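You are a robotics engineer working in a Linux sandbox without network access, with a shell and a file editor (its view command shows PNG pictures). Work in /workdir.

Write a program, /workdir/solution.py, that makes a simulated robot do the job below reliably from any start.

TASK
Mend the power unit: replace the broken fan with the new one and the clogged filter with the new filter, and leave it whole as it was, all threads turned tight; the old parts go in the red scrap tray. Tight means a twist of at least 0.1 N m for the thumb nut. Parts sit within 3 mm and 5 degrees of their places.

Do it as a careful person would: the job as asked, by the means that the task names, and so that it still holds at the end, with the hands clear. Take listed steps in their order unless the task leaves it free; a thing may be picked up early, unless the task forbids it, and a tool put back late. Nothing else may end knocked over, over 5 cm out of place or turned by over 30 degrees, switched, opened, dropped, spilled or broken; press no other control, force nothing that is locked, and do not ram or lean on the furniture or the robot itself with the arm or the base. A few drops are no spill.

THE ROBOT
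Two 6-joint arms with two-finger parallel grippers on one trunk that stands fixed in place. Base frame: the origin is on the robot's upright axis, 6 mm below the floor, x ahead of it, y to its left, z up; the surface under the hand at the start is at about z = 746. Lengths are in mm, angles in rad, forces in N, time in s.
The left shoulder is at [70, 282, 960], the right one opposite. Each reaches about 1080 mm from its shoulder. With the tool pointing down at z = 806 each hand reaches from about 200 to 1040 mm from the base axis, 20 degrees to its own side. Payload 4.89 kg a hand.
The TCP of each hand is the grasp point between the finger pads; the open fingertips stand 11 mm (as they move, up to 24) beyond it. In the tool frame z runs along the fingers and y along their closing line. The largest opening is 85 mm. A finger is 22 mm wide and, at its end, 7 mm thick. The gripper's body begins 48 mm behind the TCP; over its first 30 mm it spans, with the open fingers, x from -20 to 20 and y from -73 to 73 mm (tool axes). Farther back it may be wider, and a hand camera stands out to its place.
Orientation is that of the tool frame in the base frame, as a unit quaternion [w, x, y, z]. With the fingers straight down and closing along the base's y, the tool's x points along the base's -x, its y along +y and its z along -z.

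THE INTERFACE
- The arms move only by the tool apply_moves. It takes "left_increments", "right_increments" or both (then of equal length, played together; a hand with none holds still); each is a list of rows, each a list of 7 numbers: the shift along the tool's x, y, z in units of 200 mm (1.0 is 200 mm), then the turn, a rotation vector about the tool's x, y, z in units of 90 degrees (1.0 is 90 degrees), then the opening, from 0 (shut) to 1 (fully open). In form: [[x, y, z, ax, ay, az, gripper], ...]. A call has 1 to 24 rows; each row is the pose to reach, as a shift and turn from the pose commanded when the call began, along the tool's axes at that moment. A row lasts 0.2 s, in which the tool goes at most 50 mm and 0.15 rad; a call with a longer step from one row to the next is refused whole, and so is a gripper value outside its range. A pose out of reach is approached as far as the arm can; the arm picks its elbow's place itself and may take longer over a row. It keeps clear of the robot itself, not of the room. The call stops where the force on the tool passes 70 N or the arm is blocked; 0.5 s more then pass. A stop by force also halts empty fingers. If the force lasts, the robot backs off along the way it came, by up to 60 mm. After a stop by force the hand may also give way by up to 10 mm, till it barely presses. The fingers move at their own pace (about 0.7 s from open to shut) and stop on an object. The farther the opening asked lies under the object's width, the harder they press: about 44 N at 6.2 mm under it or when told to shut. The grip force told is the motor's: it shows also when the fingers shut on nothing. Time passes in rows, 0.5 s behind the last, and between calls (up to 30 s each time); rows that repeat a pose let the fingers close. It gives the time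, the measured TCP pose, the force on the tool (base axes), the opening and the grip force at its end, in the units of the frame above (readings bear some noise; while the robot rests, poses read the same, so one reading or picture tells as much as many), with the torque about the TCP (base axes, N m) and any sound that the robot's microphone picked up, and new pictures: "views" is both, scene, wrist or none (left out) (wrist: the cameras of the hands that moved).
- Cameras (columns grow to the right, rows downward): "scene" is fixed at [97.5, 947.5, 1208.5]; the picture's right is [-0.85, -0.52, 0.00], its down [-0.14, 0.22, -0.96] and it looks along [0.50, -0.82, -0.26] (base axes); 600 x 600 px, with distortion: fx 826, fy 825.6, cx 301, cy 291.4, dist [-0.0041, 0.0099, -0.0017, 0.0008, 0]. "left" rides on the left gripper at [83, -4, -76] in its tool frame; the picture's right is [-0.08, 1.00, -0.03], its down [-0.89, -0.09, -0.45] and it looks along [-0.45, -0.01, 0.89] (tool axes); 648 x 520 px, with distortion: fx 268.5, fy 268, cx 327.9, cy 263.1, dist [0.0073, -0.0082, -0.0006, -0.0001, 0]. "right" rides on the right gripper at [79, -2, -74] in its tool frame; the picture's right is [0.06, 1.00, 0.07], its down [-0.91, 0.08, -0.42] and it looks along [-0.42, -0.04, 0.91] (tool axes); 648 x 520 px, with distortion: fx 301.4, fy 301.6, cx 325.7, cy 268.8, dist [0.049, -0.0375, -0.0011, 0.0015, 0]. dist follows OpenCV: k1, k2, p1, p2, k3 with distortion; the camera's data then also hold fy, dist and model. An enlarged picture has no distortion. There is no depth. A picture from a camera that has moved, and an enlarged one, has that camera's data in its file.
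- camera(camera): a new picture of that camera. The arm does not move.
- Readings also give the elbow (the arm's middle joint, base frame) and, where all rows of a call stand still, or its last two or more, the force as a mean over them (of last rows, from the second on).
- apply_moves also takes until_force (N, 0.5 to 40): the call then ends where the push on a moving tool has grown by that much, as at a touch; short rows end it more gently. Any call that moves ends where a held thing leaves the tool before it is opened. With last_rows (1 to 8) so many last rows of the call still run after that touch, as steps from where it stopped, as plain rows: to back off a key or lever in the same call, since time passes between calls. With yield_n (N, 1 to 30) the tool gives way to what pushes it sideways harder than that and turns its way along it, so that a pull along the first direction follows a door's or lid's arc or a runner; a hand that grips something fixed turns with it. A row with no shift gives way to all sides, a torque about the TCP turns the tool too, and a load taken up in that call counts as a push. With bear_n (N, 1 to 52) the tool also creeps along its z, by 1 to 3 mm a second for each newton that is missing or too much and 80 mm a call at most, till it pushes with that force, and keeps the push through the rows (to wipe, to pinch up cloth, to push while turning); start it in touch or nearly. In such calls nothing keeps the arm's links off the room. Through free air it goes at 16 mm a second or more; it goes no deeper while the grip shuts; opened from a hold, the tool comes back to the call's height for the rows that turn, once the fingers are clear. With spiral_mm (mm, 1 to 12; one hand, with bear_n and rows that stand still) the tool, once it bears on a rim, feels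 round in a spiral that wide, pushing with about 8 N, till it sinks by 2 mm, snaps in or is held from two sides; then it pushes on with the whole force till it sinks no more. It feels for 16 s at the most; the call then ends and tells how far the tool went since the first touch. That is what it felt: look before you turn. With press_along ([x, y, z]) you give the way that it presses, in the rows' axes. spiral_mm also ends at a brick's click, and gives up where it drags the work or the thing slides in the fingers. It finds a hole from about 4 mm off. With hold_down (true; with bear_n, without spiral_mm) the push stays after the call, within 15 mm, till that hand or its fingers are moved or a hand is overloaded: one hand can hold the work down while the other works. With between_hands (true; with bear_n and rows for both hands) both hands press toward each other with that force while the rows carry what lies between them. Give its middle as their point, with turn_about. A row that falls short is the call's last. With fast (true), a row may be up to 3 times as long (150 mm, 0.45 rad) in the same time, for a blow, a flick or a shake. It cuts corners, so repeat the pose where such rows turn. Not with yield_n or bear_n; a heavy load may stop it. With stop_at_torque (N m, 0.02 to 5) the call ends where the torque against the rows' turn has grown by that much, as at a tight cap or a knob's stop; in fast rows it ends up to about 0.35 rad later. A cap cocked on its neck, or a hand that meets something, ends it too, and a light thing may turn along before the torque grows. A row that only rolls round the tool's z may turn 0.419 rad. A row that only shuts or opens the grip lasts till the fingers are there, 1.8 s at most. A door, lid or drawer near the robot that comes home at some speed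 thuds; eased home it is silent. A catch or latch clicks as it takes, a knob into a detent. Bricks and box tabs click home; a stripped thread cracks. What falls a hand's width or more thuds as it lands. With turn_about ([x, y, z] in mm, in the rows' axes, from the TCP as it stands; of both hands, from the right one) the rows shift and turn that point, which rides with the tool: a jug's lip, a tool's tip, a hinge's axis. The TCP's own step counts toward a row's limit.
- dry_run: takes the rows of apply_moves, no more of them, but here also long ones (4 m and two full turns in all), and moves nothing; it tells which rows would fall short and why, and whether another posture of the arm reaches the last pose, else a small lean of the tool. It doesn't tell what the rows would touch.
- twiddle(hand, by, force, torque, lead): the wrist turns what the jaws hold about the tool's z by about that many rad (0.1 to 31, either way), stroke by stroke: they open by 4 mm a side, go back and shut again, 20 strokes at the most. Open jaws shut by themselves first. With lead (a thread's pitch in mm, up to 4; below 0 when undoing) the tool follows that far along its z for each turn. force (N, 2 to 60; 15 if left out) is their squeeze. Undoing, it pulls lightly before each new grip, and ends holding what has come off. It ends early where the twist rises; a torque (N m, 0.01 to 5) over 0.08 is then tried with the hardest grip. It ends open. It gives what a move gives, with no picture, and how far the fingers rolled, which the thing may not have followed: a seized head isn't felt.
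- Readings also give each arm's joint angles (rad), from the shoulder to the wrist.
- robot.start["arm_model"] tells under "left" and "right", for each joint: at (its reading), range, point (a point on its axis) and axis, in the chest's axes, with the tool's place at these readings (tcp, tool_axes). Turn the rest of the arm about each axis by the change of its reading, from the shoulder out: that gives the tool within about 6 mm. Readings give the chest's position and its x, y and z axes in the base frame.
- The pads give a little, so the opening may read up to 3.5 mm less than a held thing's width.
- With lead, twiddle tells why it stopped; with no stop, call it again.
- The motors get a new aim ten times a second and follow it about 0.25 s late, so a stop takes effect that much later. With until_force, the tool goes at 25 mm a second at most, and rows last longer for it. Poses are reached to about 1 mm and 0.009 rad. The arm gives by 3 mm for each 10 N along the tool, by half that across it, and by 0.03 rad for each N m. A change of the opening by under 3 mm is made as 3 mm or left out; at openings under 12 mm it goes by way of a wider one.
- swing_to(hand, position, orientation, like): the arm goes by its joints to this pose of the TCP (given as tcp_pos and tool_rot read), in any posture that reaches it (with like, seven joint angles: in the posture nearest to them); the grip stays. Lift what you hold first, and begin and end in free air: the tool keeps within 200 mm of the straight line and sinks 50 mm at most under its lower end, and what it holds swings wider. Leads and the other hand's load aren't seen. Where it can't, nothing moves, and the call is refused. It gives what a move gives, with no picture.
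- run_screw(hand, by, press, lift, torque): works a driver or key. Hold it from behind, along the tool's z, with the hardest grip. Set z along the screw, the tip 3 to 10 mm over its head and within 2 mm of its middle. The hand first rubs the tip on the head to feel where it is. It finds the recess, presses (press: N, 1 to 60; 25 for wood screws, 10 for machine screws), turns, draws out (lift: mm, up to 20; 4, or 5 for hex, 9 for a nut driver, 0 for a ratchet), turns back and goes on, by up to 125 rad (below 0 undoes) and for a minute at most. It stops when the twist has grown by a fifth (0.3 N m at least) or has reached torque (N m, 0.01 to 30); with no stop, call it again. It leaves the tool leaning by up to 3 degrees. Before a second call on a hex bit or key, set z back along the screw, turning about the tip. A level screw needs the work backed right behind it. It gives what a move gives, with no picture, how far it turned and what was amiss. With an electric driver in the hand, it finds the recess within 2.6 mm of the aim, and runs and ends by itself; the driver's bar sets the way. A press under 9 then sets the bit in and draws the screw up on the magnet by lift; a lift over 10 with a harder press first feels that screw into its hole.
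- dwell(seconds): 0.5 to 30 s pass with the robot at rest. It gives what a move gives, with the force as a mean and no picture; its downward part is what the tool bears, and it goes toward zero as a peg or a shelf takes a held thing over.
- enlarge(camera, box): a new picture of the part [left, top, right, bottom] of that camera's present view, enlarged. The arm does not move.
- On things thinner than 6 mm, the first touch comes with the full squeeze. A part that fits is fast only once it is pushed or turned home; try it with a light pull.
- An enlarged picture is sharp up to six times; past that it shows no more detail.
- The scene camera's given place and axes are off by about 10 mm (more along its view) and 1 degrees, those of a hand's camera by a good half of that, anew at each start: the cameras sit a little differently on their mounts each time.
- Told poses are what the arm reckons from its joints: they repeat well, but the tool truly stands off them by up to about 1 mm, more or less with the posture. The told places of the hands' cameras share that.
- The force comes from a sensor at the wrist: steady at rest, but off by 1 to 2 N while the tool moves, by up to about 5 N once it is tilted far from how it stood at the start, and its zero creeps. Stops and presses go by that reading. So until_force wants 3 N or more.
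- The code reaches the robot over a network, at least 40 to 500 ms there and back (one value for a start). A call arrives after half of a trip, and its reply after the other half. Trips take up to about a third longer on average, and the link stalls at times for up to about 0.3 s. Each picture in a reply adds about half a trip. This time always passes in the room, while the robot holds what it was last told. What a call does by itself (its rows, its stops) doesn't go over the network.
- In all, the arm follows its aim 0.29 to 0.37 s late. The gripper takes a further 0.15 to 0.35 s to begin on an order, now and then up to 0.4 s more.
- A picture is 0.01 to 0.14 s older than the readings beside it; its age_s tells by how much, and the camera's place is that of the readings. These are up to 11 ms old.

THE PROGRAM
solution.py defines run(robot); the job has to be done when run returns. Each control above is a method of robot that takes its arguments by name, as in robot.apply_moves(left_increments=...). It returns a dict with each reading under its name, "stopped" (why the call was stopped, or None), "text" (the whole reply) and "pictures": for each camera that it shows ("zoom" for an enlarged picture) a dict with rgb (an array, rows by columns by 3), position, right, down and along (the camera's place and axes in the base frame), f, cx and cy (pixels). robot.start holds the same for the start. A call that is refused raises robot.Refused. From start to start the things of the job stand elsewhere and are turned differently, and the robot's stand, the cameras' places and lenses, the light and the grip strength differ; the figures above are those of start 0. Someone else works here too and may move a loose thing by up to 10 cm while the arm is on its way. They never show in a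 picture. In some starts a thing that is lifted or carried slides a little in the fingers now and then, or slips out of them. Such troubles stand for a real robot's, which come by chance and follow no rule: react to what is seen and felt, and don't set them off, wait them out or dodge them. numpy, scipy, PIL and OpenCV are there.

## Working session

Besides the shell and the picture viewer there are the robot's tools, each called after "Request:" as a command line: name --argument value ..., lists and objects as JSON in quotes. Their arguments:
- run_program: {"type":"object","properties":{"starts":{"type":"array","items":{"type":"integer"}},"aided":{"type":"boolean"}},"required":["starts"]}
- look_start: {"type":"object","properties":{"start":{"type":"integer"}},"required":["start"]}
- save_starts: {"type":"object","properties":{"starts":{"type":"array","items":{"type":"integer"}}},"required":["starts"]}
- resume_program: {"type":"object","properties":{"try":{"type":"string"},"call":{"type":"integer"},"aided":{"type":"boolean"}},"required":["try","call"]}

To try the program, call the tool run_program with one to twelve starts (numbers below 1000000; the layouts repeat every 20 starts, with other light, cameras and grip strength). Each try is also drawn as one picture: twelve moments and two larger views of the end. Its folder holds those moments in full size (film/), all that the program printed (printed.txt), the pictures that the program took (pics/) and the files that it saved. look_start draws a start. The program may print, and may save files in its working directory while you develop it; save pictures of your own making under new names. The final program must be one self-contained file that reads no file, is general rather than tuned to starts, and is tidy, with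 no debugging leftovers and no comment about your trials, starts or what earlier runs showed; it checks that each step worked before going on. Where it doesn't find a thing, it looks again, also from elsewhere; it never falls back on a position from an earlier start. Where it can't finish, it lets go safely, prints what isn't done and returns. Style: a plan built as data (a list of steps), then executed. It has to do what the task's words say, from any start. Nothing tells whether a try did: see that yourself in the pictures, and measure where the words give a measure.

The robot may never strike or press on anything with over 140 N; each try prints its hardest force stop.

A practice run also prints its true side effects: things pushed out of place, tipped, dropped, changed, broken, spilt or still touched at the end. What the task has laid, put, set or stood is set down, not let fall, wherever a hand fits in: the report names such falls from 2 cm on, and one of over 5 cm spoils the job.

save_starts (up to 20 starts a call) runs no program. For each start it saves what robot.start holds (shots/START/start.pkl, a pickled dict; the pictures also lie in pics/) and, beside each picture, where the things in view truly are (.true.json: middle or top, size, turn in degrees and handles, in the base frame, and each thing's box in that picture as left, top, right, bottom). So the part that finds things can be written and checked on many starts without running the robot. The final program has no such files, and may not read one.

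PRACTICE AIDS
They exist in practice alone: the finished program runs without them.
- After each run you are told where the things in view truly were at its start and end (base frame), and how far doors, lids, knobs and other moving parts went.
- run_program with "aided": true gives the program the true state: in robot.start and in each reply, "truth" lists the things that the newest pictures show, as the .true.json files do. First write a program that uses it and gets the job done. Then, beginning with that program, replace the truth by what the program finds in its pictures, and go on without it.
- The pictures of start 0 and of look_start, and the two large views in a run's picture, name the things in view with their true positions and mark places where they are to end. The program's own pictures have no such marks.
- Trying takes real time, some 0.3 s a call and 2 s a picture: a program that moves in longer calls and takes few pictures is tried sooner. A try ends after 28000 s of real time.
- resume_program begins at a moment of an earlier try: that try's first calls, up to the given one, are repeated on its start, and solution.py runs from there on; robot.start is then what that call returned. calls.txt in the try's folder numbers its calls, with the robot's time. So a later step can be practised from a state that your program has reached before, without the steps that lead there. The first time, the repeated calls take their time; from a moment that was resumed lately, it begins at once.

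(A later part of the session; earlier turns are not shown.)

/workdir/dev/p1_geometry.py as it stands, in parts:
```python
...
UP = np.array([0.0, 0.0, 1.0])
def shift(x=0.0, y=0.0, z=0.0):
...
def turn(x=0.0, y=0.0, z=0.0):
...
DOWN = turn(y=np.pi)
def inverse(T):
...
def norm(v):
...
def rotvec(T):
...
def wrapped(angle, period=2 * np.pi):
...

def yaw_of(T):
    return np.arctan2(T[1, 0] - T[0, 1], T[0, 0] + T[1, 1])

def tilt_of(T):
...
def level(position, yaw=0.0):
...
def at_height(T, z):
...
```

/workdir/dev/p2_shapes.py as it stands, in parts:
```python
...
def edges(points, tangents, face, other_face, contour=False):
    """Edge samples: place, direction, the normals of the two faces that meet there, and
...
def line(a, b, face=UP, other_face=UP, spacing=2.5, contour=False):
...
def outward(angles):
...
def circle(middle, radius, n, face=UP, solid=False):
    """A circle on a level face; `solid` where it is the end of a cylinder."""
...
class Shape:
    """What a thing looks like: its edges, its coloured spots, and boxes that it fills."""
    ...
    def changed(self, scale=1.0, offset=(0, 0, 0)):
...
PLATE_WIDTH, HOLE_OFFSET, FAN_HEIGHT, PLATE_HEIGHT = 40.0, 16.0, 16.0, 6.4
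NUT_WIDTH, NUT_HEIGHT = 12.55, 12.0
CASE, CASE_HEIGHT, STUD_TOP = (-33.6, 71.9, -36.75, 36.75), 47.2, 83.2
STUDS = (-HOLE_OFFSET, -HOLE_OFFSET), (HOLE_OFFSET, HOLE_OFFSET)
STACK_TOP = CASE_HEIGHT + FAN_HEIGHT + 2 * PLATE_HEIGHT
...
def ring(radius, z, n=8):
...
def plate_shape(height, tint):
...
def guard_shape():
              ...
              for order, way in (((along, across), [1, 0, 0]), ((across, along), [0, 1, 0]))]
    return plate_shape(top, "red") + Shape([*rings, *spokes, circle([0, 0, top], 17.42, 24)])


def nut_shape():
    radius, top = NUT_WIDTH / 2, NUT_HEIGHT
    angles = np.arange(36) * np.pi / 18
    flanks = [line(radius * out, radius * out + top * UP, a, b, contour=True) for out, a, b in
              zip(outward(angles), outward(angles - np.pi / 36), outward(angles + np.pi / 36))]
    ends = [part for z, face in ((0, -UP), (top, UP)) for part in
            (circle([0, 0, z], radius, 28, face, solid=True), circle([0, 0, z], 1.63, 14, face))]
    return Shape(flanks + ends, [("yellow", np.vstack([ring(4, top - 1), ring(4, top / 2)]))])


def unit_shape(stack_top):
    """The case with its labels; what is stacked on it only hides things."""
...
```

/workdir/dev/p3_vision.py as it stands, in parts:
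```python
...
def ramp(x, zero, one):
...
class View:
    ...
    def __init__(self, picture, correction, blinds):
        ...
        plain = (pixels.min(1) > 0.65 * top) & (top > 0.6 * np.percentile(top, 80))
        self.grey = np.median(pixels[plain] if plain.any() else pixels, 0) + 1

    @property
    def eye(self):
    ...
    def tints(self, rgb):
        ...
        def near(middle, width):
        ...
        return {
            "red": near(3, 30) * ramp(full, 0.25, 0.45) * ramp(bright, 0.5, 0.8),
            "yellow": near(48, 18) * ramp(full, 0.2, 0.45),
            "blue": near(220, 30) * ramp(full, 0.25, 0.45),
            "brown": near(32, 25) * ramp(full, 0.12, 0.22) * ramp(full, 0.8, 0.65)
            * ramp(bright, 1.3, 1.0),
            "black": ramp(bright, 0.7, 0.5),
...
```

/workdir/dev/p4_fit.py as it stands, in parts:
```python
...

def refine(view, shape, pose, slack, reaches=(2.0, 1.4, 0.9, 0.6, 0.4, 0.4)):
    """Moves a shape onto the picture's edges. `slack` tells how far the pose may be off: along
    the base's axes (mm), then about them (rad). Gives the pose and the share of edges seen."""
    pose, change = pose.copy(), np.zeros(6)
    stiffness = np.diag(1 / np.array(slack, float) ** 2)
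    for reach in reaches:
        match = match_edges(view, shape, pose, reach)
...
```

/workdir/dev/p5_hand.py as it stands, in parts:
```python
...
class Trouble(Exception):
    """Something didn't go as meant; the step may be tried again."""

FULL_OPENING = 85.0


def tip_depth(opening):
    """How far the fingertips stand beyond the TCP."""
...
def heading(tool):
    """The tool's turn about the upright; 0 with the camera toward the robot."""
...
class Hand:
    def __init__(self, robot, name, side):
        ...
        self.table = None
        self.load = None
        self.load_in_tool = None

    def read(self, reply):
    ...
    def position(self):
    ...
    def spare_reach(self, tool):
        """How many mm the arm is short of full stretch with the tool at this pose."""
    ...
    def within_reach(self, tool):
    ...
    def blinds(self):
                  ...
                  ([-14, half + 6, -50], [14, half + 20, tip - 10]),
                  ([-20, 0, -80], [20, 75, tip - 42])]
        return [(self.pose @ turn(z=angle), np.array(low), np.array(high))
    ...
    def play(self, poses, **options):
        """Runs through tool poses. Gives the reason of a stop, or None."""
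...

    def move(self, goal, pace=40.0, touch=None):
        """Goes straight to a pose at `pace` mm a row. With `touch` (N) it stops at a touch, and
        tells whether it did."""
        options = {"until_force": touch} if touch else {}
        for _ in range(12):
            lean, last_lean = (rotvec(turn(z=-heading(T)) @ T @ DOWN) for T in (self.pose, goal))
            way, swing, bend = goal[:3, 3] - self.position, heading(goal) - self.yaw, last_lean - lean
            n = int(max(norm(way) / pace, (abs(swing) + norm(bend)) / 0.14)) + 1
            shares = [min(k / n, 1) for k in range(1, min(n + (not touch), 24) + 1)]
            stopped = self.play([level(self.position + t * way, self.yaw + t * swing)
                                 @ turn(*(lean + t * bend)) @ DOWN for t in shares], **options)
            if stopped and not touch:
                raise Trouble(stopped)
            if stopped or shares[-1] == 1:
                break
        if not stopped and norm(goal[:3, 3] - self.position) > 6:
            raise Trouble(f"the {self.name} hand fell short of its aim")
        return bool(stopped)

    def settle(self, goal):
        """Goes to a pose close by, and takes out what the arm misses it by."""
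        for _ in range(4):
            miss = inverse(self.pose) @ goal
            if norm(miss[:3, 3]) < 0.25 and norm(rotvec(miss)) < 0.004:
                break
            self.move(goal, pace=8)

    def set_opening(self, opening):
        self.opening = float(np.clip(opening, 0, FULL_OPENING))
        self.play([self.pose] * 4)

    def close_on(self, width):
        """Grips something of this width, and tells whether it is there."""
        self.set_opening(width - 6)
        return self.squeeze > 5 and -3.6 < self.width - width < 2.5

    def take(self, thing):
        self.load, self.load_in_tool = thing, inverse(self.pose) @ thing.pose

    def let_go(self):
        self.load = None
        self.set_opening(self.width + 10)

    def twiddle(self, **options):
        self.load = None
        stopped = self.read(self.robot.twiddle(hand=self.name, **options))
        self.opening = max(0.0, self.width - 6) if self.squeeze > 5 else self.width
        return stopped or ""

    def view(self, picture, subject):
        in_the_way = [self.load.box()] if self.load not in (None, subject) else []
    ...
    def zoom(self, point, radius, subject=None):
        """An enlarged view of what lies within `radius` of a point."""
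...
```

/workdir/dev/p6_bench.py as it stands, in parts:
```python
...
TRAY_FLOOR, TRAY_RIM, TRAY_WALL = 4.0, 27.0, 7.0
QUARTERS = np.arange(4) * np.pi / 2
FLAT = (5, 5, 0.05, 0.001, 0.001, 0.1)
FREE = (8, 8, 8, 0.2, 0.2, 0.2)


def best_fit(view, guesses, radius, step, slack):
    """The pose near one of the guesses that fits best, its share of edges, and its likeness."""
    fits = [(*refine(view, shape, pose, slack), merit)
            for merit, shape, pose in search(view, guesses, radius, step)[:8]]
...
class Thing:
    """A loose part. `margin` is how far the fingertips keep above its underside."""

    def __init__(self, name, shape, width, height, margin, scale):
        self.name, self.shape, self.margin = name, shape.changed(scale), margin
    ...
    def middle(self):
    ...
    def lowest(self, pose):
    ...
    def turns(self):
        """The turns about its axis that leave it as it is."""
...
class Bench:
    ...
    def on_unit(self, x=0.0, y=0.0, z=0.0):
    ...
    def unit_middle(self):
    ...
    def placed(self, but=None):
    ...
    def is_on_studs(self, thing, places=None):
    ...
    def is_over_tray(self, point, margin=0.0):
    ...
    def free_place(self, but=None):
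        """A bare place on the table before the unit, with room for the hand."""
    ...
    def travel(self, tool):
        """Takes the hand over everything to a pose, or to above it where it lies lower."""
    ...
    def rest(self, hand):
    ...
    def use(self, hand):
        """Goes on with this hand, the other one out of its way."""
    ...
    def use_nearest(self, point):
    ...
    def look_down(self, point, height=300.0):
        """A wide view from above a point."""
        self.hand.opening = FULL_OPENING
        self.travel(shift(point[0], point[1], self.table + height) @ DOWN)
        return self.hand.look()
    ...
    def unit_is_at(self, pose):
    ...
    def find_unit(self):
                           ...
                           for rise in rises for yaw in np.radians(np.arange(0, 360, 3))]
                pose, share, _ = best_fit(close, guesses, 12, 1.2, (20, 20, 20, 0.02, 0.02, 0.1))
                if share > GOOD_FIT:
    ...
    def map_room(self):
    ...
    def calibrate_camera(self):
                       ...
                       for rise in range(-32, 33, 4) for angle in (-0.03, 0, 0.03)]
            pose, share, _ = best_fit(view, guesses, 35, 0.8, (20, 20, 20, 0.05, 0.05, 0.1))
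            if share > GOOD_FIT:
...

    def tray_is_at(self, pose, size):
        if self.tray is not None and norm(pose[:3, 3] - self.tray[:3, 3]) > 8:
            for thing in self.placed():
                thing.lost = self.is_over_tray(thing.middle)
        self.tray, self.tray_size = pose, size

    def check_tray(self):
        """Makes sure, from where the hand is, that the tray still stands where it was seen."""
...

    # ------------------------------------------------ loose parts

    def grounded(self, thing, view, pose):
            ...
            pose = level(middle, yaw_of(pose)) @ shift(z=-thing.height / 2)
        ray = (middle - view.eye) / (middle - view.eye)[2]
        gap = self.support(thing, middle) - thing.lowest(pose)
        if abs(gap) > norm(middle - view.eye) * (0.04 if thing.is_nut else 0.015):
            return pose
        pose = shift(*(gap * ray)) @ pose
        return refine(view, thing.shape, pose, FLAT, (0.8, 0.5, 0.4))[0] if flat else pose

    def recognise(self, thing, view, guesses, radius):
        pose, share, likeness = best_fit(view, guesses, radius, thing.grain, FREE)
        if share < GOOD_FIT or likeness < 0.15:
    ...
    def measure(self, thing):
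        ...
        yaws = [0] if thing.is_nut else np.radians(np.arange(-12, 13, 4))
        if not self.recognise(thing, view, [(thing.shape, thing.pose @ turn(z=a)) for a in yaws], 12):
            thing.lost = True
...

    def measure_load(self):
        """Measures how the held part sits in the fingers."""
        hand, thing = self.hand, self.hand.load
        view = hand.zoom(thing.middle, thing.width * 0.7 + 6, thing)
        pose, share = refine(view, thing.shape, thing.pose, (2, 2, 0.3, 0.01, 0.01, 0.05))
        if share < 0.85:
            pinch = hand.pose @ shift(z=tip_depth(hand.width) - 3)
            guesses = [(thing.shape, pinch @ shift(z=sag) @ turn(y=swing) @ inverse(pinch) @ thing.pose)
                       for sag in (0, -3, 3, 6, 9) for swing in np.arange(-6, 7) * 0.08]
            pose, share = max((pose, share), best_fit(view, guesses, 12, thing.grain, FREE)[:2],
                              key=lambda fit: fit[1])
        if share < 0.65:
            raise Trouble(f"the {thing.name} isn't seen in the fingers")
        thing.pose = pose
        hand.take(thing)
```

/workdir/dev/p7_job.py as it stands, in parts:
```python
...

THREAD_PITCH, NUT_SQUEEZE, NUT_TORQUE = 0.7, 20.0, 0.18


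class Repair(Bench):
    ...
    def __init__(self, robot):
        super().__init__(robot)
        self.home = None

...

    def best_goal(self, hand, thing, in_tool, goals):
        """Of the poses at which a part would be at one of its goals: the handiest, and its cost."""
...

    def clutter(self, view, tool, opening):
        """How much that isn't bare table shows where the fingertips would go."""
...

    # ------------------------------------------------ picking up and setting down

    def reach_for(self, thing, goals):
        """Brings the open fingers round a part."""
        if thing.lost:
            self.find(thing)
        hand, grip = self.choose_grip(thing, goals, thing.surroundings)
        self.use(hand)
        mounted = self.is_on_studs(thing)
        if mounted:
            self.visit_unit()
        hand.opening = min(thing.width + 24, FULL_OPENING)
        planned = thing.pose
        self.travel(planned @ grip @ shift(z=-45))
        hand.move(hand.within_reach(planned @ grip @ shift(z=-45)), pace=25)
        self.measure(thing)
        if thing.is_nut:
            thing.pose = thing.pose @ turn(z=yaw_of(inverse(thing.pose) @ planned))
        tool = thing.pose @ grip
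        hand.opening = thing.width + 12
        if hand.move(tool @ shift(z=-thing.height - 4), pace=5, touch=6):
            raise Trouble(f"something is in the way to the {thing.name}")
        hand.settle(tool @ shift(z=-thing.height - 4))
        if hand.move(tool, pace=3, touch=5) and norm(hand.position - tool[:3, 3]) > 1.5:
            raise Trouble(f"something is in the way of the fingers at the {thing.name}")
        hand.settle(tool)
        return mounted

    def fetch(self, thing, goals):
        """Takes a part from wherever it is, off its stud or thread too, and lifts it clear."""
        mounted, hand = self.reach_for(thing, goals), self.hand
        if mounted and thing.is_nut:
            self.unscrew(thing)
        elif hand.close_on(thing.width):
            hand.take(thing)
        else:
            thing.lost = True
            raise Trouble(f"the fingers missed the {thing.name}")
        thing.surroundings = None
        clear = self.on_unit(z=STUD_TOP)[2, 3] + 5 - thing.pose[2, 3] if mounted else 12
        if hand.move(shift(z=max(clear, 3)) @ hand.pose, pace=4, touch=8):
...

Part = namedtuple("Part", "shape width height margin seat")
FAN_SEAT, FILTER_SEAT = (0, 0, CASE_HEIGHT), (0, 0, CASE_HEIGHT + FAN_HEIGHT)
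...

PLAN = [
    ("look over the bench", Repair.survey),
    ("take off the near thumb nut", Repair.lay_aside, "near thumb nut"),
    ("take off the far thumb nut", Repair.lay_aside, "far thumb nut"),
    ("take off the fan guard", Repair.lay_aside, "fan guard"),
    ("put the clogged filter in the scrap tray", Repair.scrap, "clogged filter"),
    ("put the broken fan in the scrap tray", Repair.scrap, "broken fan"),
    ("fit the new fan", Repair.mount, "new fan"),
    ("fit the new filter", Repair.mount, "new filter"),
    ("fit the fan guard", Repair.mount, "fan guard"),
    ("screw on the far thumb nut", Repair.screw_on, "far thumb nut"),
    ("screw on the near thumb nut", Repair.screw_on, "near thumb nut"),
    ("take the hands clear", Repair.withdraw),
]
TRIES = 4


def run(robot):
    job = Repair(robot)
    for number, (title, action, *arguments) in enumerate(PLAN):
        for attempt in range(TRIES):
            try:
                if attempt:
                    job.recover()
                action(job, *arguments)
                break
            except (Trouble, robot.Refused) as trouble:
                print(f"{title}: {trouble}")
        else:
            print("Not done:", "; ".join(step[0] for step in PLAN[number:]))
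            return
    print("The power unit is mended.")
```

```bash
cd /workdir/dev; python3 - <<'E'
import re
def sub(fn,a,b,cnt=1):
    s=open(fn).read(); assert s.count(a)>=1,(fn,a); open(fn,'w').write(s.replace(a,b) if cnt==0 else s.replace(a,b,cnt))
def between(fn,a,b,new):
    s=open(fn).read(); i=s.index(a); j=s.index(b,i) if b else len(s); open(fn,'w').write(s[:i]+new+s[j:])
open('ed.py','w').write('''def sub(fn,a,b,cnt=1):
    s=open(fn).read(); assert s.count(a)>=1,(fn,a); open(fn,'w').write(s.replace(a,b) if cnt==0 else s.replace(a,b,cnt))
def between(fn,a,b,new):
    s=open(fn).read(); i=s.index(a); j=s.index(b,i) if b else len(s); open(fn,'w').write(s[:i]+new+s[j:])
''')
# shapes
between('p2_shapes.py','def nut_shape','def unit_shape','''def nut_shape():
    radius, foot, top = NUT_WIDTH / 2, NUT_COLLAR, NUT_HEIGHT
    angles = np.arange(36) * np.pi / 18
    flanks = [line(radius * out + foot * UP, radius * out + top * UP, a, b, contour=True)
              for out, a, b in zip(*(outward(angles + k * np.pi / 36) for k in (0, -1, 1)))]
    ends = [circle([0, 0, foot], radius, 28, -UP, solid=True), circle([0, 0, 0], 1.7, 14, -UP),
            circle([0, 0, top], radius, 28, UP, solid=True), circle([0, 0, top], 1.7, 14)]
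    return Shape(flanks + ends, [("yellow", np.vstack([ring(4, top - 1), ring(4, top / 2)]))])


''')
sub('p2_shapes.py','NUT_WIDTH, NUT_HEIGHT = 12.55, 12.0','NUT_WIDTH, NUT_HEIGHT, NUT_COLLAR = 12.5, 12.0, 2.35')
sub('p2_shapes.py','plate_shape(top, "red")','plate_shape(top, "orange")')
sub('p3_vision.py','''            "red": near(3, 30) * ramp(full, 0.25, 0.45) * ramp(bright, 0.5, 0.8),
            "yellow": near(48, 18) * ramp(full, 0.2, 0.45),''','''            "red": near(-2, 22) * ramp(full, 0.25, 0.45) * ramp(bright, 0.25, 0.45),
            "orange": near(20, 20) * ramp(full, 0.3, 0.5) * ramp(bright, 0.4, 0.65),
            "yellow": near(46, 20) * ramp(full, 0.2, 0.45),''')
sub('p3_vision.py','''            "brown": near(32, 25) * ramp(full, 0.12, 0.22) * ramp(full, 0.8, 0.65)
            * ramp(bright, 1.3, 1.0),''','''            "brown": near(32, 28) * ramp(full, 0.1, 0.2) * ramp(full, 0.8, 0.65),''')
sub('p3_vision.py','''        self.grey = np.median(pixels[plain] if plain.any() else pixels, 0) + 1''',
'''        self.grey = np.median(pixels[plain], 0) if plain.mean() > 0.2 else np.full(3, pixels.mean())''')
# fit
sub('p4_fit.py','''def refine(view, shape, pose, slack, reaches=(2.0, 1.4, 0.9, 0.6, 0.4, 0.4)):
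    """Moves a shape onto the picture's edges. `slack` tells how far the pose may be off: along
    the base's axes (mm), then about them (rad). Gives the pose and the share of edges seen."""
    pose, change = pose.copy(), np.zeros(6)
    stiffness = np.diag(1 / np.array(slack, float) ** 2)
''','''def within(shifts, turns, frame=np.eye(4)):
    """The stiffness of a pose that may be off by so much along and about a frame's axes."""
    axes = np.kron(np.eye(2), frame[:3, :3])
    return axes @ np.diag(1 / np.array([*shifts, *turns], float) ** 2) @ axes.T


FLAT = within((5, 5, 0.05), (0.001, 0.001, 0.1))
FREE = within((8, 8, 8), (0.2, 0.2, 0.2))
UPRIGHT = within((20, 20, 20), (0.04, 0.04, 0.1))


def refine(view, shape, pose, stiffness, reaches=(2.0, 1.4, 0.9, 0.6, 0.4, 0.4)):
    """Moves a shape onto the picture's edges. Gives its pose and the share of its edges seen."""
    pose, change = pose.copy(), np.zeros(6)
''')
# hand
sub('p5_hand.py','''                  ([-20, 0, -80], [20, 75, tip - 42])]''','''                  ([-20, half - 2, -80], [20, 75, tip - 42]),
                  ([-20, 0, -80], [20, 75, -32])]''')
between('p5_hand.py','    def move(self','    def set_opening','''    def move(self, goal, pace=40.0, touch=None):
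        """Goes straight to a pose at `pace` mm a row. With `touch` (N) it stops at a touch, and
        tells whether it did. The arm heeds only whole steps, so the way is rounded to them."""
        options = {"until_force": touch} if touch else {}
        for _ in range(12):
            lean, last_lean = (rotvec(turn(z=-heading(T)) @ T @ DOWN) for T in (self.pose, goal))
            swing = heading(goal) - self.yaw
            swing = rounded(wrapped(swing) if abs(wrapped(swing)) < 0.2 else swing, TURN_STEP)
            way, bend = np.rint(goal[:3, 3] - self.position), rounded(last_lean - lean, TURN_STEP)
            n = int(max(norm(way) / pace, (abs(swing) + norm(bend)) / 0.14)) + 1
            shares = [min(k / n, 1) for k in range(1, min(n + (not touch), 24) + 1)]
            stopped = self.play([level(self.position + t * way, self.yaw + t * swing)
                                 @ turn(*(lean + t * bend)) @ DOWN for t in shares], **options)
            if stopped and not touch:
                raise Trouble(stopped)
            if stopped or shares[-1] == 1:
                break
        if not stopped and norm(goal[:3, 3] - self.position) > 6:
            raise Trouble(f"the {self.name} hand fell short of its aim")
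        return bool(stopped)

    def creep(self, goal):
        """Goes slowly to a pose, along a way that should be free."""
        if self.move(goal, pace=10, touch=7):
            raise Trouble(f"something is in the way of the {self.name} hand")

    def settle(self, goal):
        """Takes out what the arm has missed a pose by."""
        for _ in range(2):
            if (abs(goal[:3, 3] - self.position).max() > 0.6
                    or abs(rotvec(inverse(self.pose) @ goal)).max() > TURN_STEP):
                self.move(goal)

''')
sub('p5_hand.py','FULL_OPENING = 85.0','FULL_OPENING = 85.0\nTURN_STEP = np.radians(0.5)')
sub('p1_geometry.py','def yaw_of','def rounded(x, step):\n    return np.rint(x / step) * step\n\n\ndef yaw_of')
sub('p5_hand.py','''    def take(self, thing):
        self.load, self.load_in_tool = thing, inverse(self.pose) @ thing.pose
''','''    def take(self, thing):
        self.load, self.load_in_tool = thing, inverse(self.pose) @ thing.pose
        self.first_hold = self.load_in_tool

    def slide(self):
        """By how many mm and rad the load has moved in the fingers since it was taken."""
        change = inverse(self.first_hold) @ self.load_in_tool
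        return norm(change[:3, 3]), tilt_of(change)

    def open_if_empty(self):
        """Lets empty fingers open wide during the next move."""
        if not self.load:
            self.opening = FULL_OPENING
''')
sub('p5_hand.py','''        self.load = None
        self.load_in_tool = None
''','''        self.load, self.load_in_tool, self.first_hold = None, None, None
''')
# bench
f='p6_bench.py'
sub(f,'FLAT = (5, 5, 0.05, 0.001, 0.001, 0.1)\nFREE = (8, 8, 8, 0.2, 0.2, 0.2)\n','')
sub(f,'radius, step, slack):','radius, step, stiffness):'); sub(f,'refine(view, shape, pose, slack)','refine(view, shape, pose, stiffness)')
sub(f,'(20, 20, 20, 0.02, 0.02, 0.1)','UPRIGHT'); sub(f,'(20, 20, 20, 0.05, 0.05, 0.1)','UPRIGHT')
between(f,'    def __init__(self, name, shape','    @property','''    def __init__(self, name, part, scale):
        self.name, self.margin, self.seat = name, part.margin, part.seat
        self.shape = part.shape.changed(scale)
        self.outline = Shape([self.shape.edges])
        self.width, self.height = part.width * scale, part.height * scale
        self.is_nut = part.width == NUT_WIDTH
        self.pose, self.lost, self.surroundings = None, True, None

''')
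sub(f,'''        self.hand.opening = FULL_OPENING
        self.travel(shift(point''','''        self.hand.open_if_empty()
        self.travel(shift(point''')
sub(f,'''        self.hand.opening = FULL_OPENING
        self.travel(self.front_view())''','''        self.hand.open_if_empty()
        self.travel(self.front_view())''')
between(f,'    def tray_is_at','    # ------------------------------------------------ loose parts','''    def tray_is_at(self, pose, size):
        if self.tray is not None and norm(pose[:3, 3] - self.tray[:3, 3]) > 8:
            for thing in self.placed():
                thing.lost = self.is_over_tray(thing.middle)
        self.tray, self.tray_size = pose, size

''')
sub(f,'''        ray = (middle - view.eye) / (middle - view.eye)[2]
        gap = self.support''','''        ray = (middle - view.eye) / (middle - view.eye)[2]
        if thing.is_nut and flat:
            for stud in STUDS:
                foot = self.on_unit(*stud, STACK_TOP)[:3, 3]
                rise = (foot - middle)[:2] @ ray[:2] / (ray[:2] @ ray[:2] + 1e-3)
                off = pose[:3, 3] + rise * ray - foot
                if abs(rise) < 10 and norm(off[:2]) < 1.5 and -2 < off[2] < 8:
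                    return shift(*(rise * ray)) @ pose
        gap = self.support''')
sub(f,'''[(thing.shape, thing.pose @ turn(z=a)) for a in yaws], 12):''','''[(thing.outline, thing.pose @ turn(z=a)) for a in yaws], 12):''')
between(f,'    def measure_load',None,'''    def measure_load(self):
        """Measures how the held part sits between the pads, and tells whether it is seen."""
        hand, thing = self.hand, self.hand.load
        view = hand.zoom(thing.middle, thing.width * 0.7 + 8, thing)
        pose, share = refine(view, thing.outline, thing.pose,
                             within((2, 1, 0.2), (0.005, 0.005, 0.03), hand.pose))
        if share < 0.85 or norm(pose[:3, 3] - thing.pose[:3, 3]) > 1.5:
            pinch = hand.pose @ shift(z=tip_depth(hand.width) - 3)
            guesses = [(thing.outline, pinch @ shift(z=sag) @ turn(y=swing) @ inverse(pinch) @ thing.pose)
                       for sag in (0, -3, 3, 6, 9) for swing in np.arange(-8, 9) * 0.08]
            slid, more, _ = best_fit(view, guesses, 12, thing.grain,
                                     within((5, 1, 5), (0.01, 0.2, 0.03), hand.pose))
            if more > share + 0.05:
                pose, share = slid, more
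        if share > 0.65:
            thing.pose, hand.load_in_tool = pose, inverse(hand.pose) @ pose
        return share > 0.65
''')
f='p7_job.py'
between(f,'    def best_goal','    def clutter','''    def best_goal(self, hand, thing, in_tool, goals, drop=0.0):
        """Of the poses at which a part would be at one of its goals: the handiest one's cost, and
        that pose. The part may be let go `drop` mm above it."""
        obstacles = self.obstacles(thing)
        poses = [goal @ spin for goal in goals for spin in thing.turns()]
        costs = [self.awkwardness(hand, shift(z=drop) @ pose @ inverse(in_tool), thing.width + 10,
                                  obstacles) for pose in poses]
        return min(costs), poses[int(np.argmin(costs))]

''')
between(f,'    # ------------------------------------------------ picking up','Part = namedtuple','''    # ------------------------------------------------ picking up and setting down

    def reach_for(self, thing, goals):
        """Brings the open fingers round a part."""
        hand, grip = self.choose_grip(thing, goals, thing.surroundings)
        self.use(hand)
        if self.is_on_studs(thing):
            self.visit_unit()
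        hand.opening = min(thing.width + 24, FULL_OPENING)
        planned = thing.pose
        self.travel(planned @ grip @ shift(z=-45))
        hand.creep(hand.within_reach(planned @ grip @ shift(z=-45)))
        self.measure(thing)
        if thing.is_nut:
            thing.pose = thing.pose @ turn(z=yaw_of(inverse(thing.pose) @ planned))
        tool = thing.pose @ grip
        hand.opening = thing.width + 12
        hand.creep(tool @ shift(z=-thing.height - 4))
        if hand.move(tool, pace=3, touch=5) and norm(hand.position - tool[:3, 3]) > 1.5:
            raise Trouble(f"something is in the way of the fingers at the {thing.name}")
        hand.settle(tool)

    def fetch(self, thing, goals):
        """Takes a part from wherever it is, off its stud or thread too, and lifts it clear."""
        self.reach_for(thing, goals)
        hand, mounted = self.hand, self.is_on_studs(thing)
        if mounted and thing.is_nut:
            self.unscrew(thing)
        elif hand.close_on(thing.width):
            hand.take(thing)
        else:
            thing.lost = True
            raise Trouble(f"the fingers missed the {thing.name}")
        thing.surroundings = None
        clear = self.on_unit(z=STUD_TOP)[2, 3] + 5 - thing.pose[2, 3] if mounted else 12
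        if hand.move(shift(z=max(clear, 3)) @ hand.pose, pace=4, touch=8):
            raise Trouble(f"the {thing.name} is caught on something")

    def unscrew(self, nut):
        hand = self.hand
        depth = (inverse(hand.pose) @ nut.pose)[2, 3]
        for squeeze in 4 * [NUT_SQUEEZE] + 4 * [2 * NUT_SQUEEZE]:
            hand.twiddle(by=-31, lead=-THREAD_PITCH, force=squeeze)
            if hand.squeeze > 5 and abs(hand.width - nut.width) < 3.6:
                nut.pose = hand.pose @ shift(z=depth) @ DOWN
                hand.take(nut)
                return
        nut.lost = True
        raise Trouble(f"the {nut.name} doesn't come off")

    def aim(self, goals):
        """The handiest of the held part's goals; None where none can be reached."""
        cost, goal = self.best_goal(self.hand, self.hand.load, self.hand.load_in_tool, goals, 5)
        return goal if cost < np.inf else None

    def aim_anyhow(self, goals):
        """A goal, or else the pose in which the part comes down on one with the tool upright."""
        goal, thing = self.aim(goals), self.hand.load
        if goal is not None:
            return goal
        pose = shift(*goals[0][:3, 3]) @ DOWN @ self.hand.load_in_tool
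        return shift(z=goals[0][2, 3] - thing.lowest(pose)) @ pose

    def tool_for(self, goal, above=0.0):
        return shift(z=above) @ goal @ inverse(self.hand.load_in_tool)

    def back_off(self):
        hand = self.hand
        hand.let_go()
        hand.move(hand.within_reach(hand.pose @ shift(z=-45)), pace=12)

    def set_down(self, goals):
        """Lowers the held part at one of its goals till it touches, and measures where it lies."""
        hand, thing = self.hand, self.hand.load
        self.travel(self.tool_for(self.aim_anyhow(goals)))
        hand.creep(self.tool_for(self.aim_anyhow(goals), 40))
        self.measure_load()
        goal = self.aim_anyhow(goals)
        hand.creep(self.tool_for(goal, 30))
        touched = (hand.move(self.tool_for(goal, 6), pace=5, touch=4)
                   or hand.move(self.tool_for(goal, -10), pace=1.2, touch=3.5))
        if not touched or thing.pose[2, 3] > goal[2, 3] + 7:
            raise Trouble(f"the {thing.name} doesn't come to rest at its place")
        thing.pose = goal
        self.back_off()
        self.measure(thing)

    def table_goals(self, thing):
        return [level(self.free_place(thing), yaw) for yaw in (0, 0.5, 1.0)]

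    def tray_goals(self, thing):
        floor = at_height(self.tray, self.table + TRAY_FLOOR)
        goals = [floor @ shift(x=side * self.tray_size[0] * 0.215) for side in (-1, 1)]
        others = [other.middle for other in self.placed(thing)] + [self.unit_middle()]
        room = [norm((others - goal[:3, 3])[:, :2]).min() for goal in goals]
        return [goal for goal, gap in zip(goals, room) if gap >= min(max(room), 1.45 * thing.width)]

    def stud_tips(self, thing):
        """The held part's pose at the tips of the studs."""
        goal = self.aim([self.on_unit(*thing.seat)])
        if goal is None:
            raise Trouble(f"the {thing.name} can't be fitted as it is held")
        return at_height(goal, self.on_unit(z=STUD_TOP)[2, 3])

    def put_on_studs(self, depth):
        """Lowers the held part over the studs by `depth` mm. Where it lands on their tips, it is
        lifted, measured anew and tried a step to the side."""
        hand, thing = self.hand, self.hand.load
        self.travel(self.tool_for(self.stud_tips(thing)))
        for dx, dy in ((0, 0), (0, 0), (1, 0), (-1, 0), (0, 1), (0, -1)):
            hand.creep(self.tool_for(self.stud_tips(thing), 14))
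            self.track_unit()
            allowed = (2.0, 0.06) if thing.is_nut else (9.0, 0.25)
            if not self.measure_load() or np.greater(hand.slide(), allowed).any():
                raise Trouble(f"the {thing.name} has slid in the fingers")
            goal = shift(*(hand.pose[:2, :2] @ [dx, dy])) @ self.stud_tips(thing)
            if not hand.move(self.tool_for(goal, 3), pace=4, touch=4):
                hand.settle(self.tool_for(goal, 3))
                hand.move(shift(z=-3 - depth) @ hand.pose, pace=0.8, touch=3.5)
            if thing.pose[2, 3] < goal[2, 3] - 2.2:
                return
            hand.move(shift(z=6) @ hand.pose, pace=4)
        raise Trouble(f"the {thing.name} doesn't go over the studs")

    def slide_unit(self, way):
        """Slides the whole unit along the base's x, held by the sides of guard and filter."""
        self.use_nearest(self.on_unit()[:3, 3])
        self.visit_unit()
        hand, width = self.hand, PLATE_WIDTH * self.scale
        place = self.on_unit(z=STACK_TOP - 1.7 * PLATE_HEIGHT)[:3, 3]
        tool = level(place, wrapped(yaw_of(self.unit), np.pi / 2)) @ DOWN @ shift(z=-tip_depth(width))
        hand.creep(hand.within_reach(tool @ shift(x=25, z=-55)))
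        hand.creep(tool)
        hand.settle(tool)
        if not hand.close_on(width):
            raise Trouble("the fingers missed the power unit")
        start = hand.pose
        blocked = hand.move(shift(x=way) @ start, pace=3, touch=20)
        self.drawn -= hand.position[0] - start[0, 3]
        self.unit_is_at(shift(*(hand.position - start[:3, 3])[:2]) @ self.unit)
        hand.set_opening(FULL_OPENING)
        hand.creep(hand.within_reach(hand.pose @ shift(x=25, z=-55)))
        self.visit_unit()
        if blocked:
            raise Trouble("the power unit doesn't slide")

    # ------------------------------------------------ the steps

    def located(self, name):
        thing = self.things[name]
        if thing.lost:
            self.find(thing)
        return thing

    def survey(self):
        """Finds the unit, calibrates both cameras on it, and finds the tray and the new parts."""
        if not self.things:
            self.find_unit()
            self.map_room()
            scales = []
            for hand in sorted(self.hands, key=lambda hand: hand is not self.hand):
                self.use(hand)
                scales.append(self.calibrate_camera())
            self.scale = float(np.mean(scales))
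            for name, part in PARTS.items():
                thing = self.things[name] = Thing(name, part, self.scale)
                if not name.startswith("new"):
                    thing.pose, thing.lost = self.on_unit(*part.seat), False
        self.find_tray()
        for name in PARTS:
            self.located(name)

    def bring_within_reach(self):
        """Draws the unit a little nearer where the far nut lies at the arms' full stretch."""
        spare = min(max(hand.spare_reach(shift(z=27) @ self.on_unit(*stud, STACK_TOP) @ DOWN)
                        for hand in self.hands) for stud in STUDS)
        way = min(42 - spare, LONGEST_DRAW - self.drawn)
        if spare < 25 and way > 4:
            self.slide_unit(-way)

    def put_unit_back(self):
        if self.drawn > 4:
            self.slide_unit(self.drawn)

    def lay_aside(self, name):
        thing = self.located(name)
        if thing.middle[2] > self.table + TRAY_RIM:
            self.fetch(thing, self.table_goals(thing))
            self.set_down(self.table_goals(thing))

    def is_scrapped(self, name):
        self.find_tray()
        thing = self.located(name)
        return (self.is_over_tray(thing.middle, thing.width / 2)
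                and thing.middle[2] < self.table + TRAY_RIM + 3)

    def scrap(self, name):
        if not self.is_scrapped(name):
            thing = self.things[name]
            self.fetch(thing, self.tray_goals(thing))
            self.set_down(self.tray_goals(thing))
            if not self.is_scrapped(name):
                raise Trouble(f"the {name} isn't in the scrap tray")

    def is_seated(self, thing):
        return self.is_on_studs(thing) and abs(thing.pose[2, 3] - self.on_unit(*thing.seat)[2, 3]) < 1.8

    def mount(self, name):
        thing = self.located(name)
        if self.is_seated(thing):
            return
        self.fetch(thing, [self.on_unit(*thing.seat)])
        self.put_on_studs(5)
        hand, height = self.hand, self.on_unit(*thing.seat)[2, 3]
        for push in (5, 10, 15):
            hand.move(shift(z=height - thing.pose[2, 3] - 4) @ hand.pose, pace=2, touch=push)
            if thing.pose[2, 3] < height + 3:
                break
        else:
            raise Trouble(f"the {name} jams on the studs")
        self.back_off()
        self.track_unit()
        self.measure(thing)
        if not self.is_seated(thing):
            raise Trouble(f"the {name} isn't in its seat")

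    def screw_on(self, name):
        nut = self.located(name)
        self.fetch(nut, [self.on_unit(*nut.seat)])
        self.put_on_studs(8)
        hand = self.hand
        hand.let_go()
        hand.settle(level([*self.on_unit(*nut.seat)[:2, 3], hand.position[2]], heading(hand.pose)) @ DOWN)
        for _ in range(7):
            stopped = hand.twiddle(by=31, lead=THREAD_PITCH, force=NUT_SQUEEZE, torque=NUT_TORQUE)
            if stopped:
                break
        nut.pose = self.on_unit(*nut.seat)
        self.back_off()
        self.visit_unit()
        self.measure(nut)
        if "torque" not in stopped or not self.is_seated(nut):
            raise Trouble(f"the {name} doesn't get tight on the guard")

    def withdraw(self):
        for hand in sorted(self.hands, key=lambda hand: hand is not self.hand):
            self.rest(hand)

    # ------------------------------------------------ after a trouble

    def free_hand(self):
        hand = self.hand
        if hand.load:
            self.map_room()
            self.set_down(self.table_goals(hand.load))
        elif hand.position[2] < self.travel_height - 5:
            self.back_off()

    def recover(self):
        """Frees the hand, and looks anew where the unit and the tray are."""
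        self.free_hand()
        if self.things:
            self.find_unit()
            self.visit_unit()
            self.map_room()
            self.find_tray()

    def lower_load(self):
        """Lets go of what is still held, on whatever lies below it."""
        if self.hand.load:
            self.hand.move(at_height(self.hand.pose, self.table), pace=4, touch=4)
            self.back_off()

    def give_up(self, troubles):
        for action in (self.free_hand, self.lower_load, self.withdraw):
            try:
                action()
            except troubles as trouble:
                print(f"letting go: {trouble}")


''')
sub(f,'self.home = None','self.drawn = 0.0')
sub(f,'0.7, 20.0, 0.18','0.7, 20.0, 0.18\nLONGEST_DRAW = 42.0')
between(f,'PLAN = [',None,'''PLAN = [
    ("look over the bench", Repair.survey),
    ("have the power unit within reach", Repair.bring_within_reach),
    ("take off the near thumb nut", Repair.lay_aside, "near thumb nut"),
    ("take off the far thumb nut", Repair.lay_aside, "far thumb nut"),
    ("take off the fan guard", Repair.lay_aside, "fan guard"),
    ("put the clogged filter in the scrap tray", Repair.scrap, "clogged filter"),
    ("put the broken fan in the scrap tray", Repair.scrap, "broken fan"),
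    ("fit the new fan", Repair.mount, "new fan"),
    ("fit the new filter", Repair.mount, "new filter"),
    ("fit the fan guard", Repair.mount, "fan guard"),
    ("screw on the far thumb nut", Repair.screw_on, "far thumb nut"),
    ("screw on the near thumb nut", Repair.screw_on, "near thumb nut"),
    ("have the power unit where it stood", Repair.put_unit_back),
    ("see that the clogged filter is still in the scrap tray", Repair.scrap, "clogged filter"),
    ("see that the broken fan is still in the scrap tray", Repair.scrap, "broken fan"),
    ("take the hands clear", Repair.withdraw),
]
TRIES = 5


def run(robot):
    job, troubles = Repair(robot), (Trouble, robot.Refused)
    for number, (title, action, *arguments) in enumerate(PLAN):
        for attempt in range(TRIES):
            try:
                if attempt:
                    job.recover()
                action(job, *arguments)
                break
            except troubles as trouble:
                print(f"{title}: {trouble}")
        else:
            job.give_up(troubles)
            print("Not done:", "; ".join(step[0] for step in PLAN[number:]))
            return
    print("The power unit is mended.")
''')
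E
cat build.sh; ./build.sh x_log.py; cd ..; python3 -m pyflakes solution.py 2>&1 | head; python3 -c "import solution"
```

```text
#!/bin/bash
# build.sh [extra files]: concatenates the parts into ../solution.py
cd /workdir/dev
python3 - "$@" <<'PY'
import glob,sys
parts=[open(f).read().strip('\n') for f in ['head.py']+sorted(glob.glob('p[0-9]*.py'))+sys.argv[1:]]
open('../solution.py','w').write('\n\n\n'.join(parts)+'\n')
PY
cd /tmp && python3 -c "exec(open('/workdir/solution.py').read())" && wc -l /workdir/solution.py; date
1540 /workdir/solution.py
python3.13: No module named pyflakes
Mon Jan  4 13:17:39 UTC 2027
```

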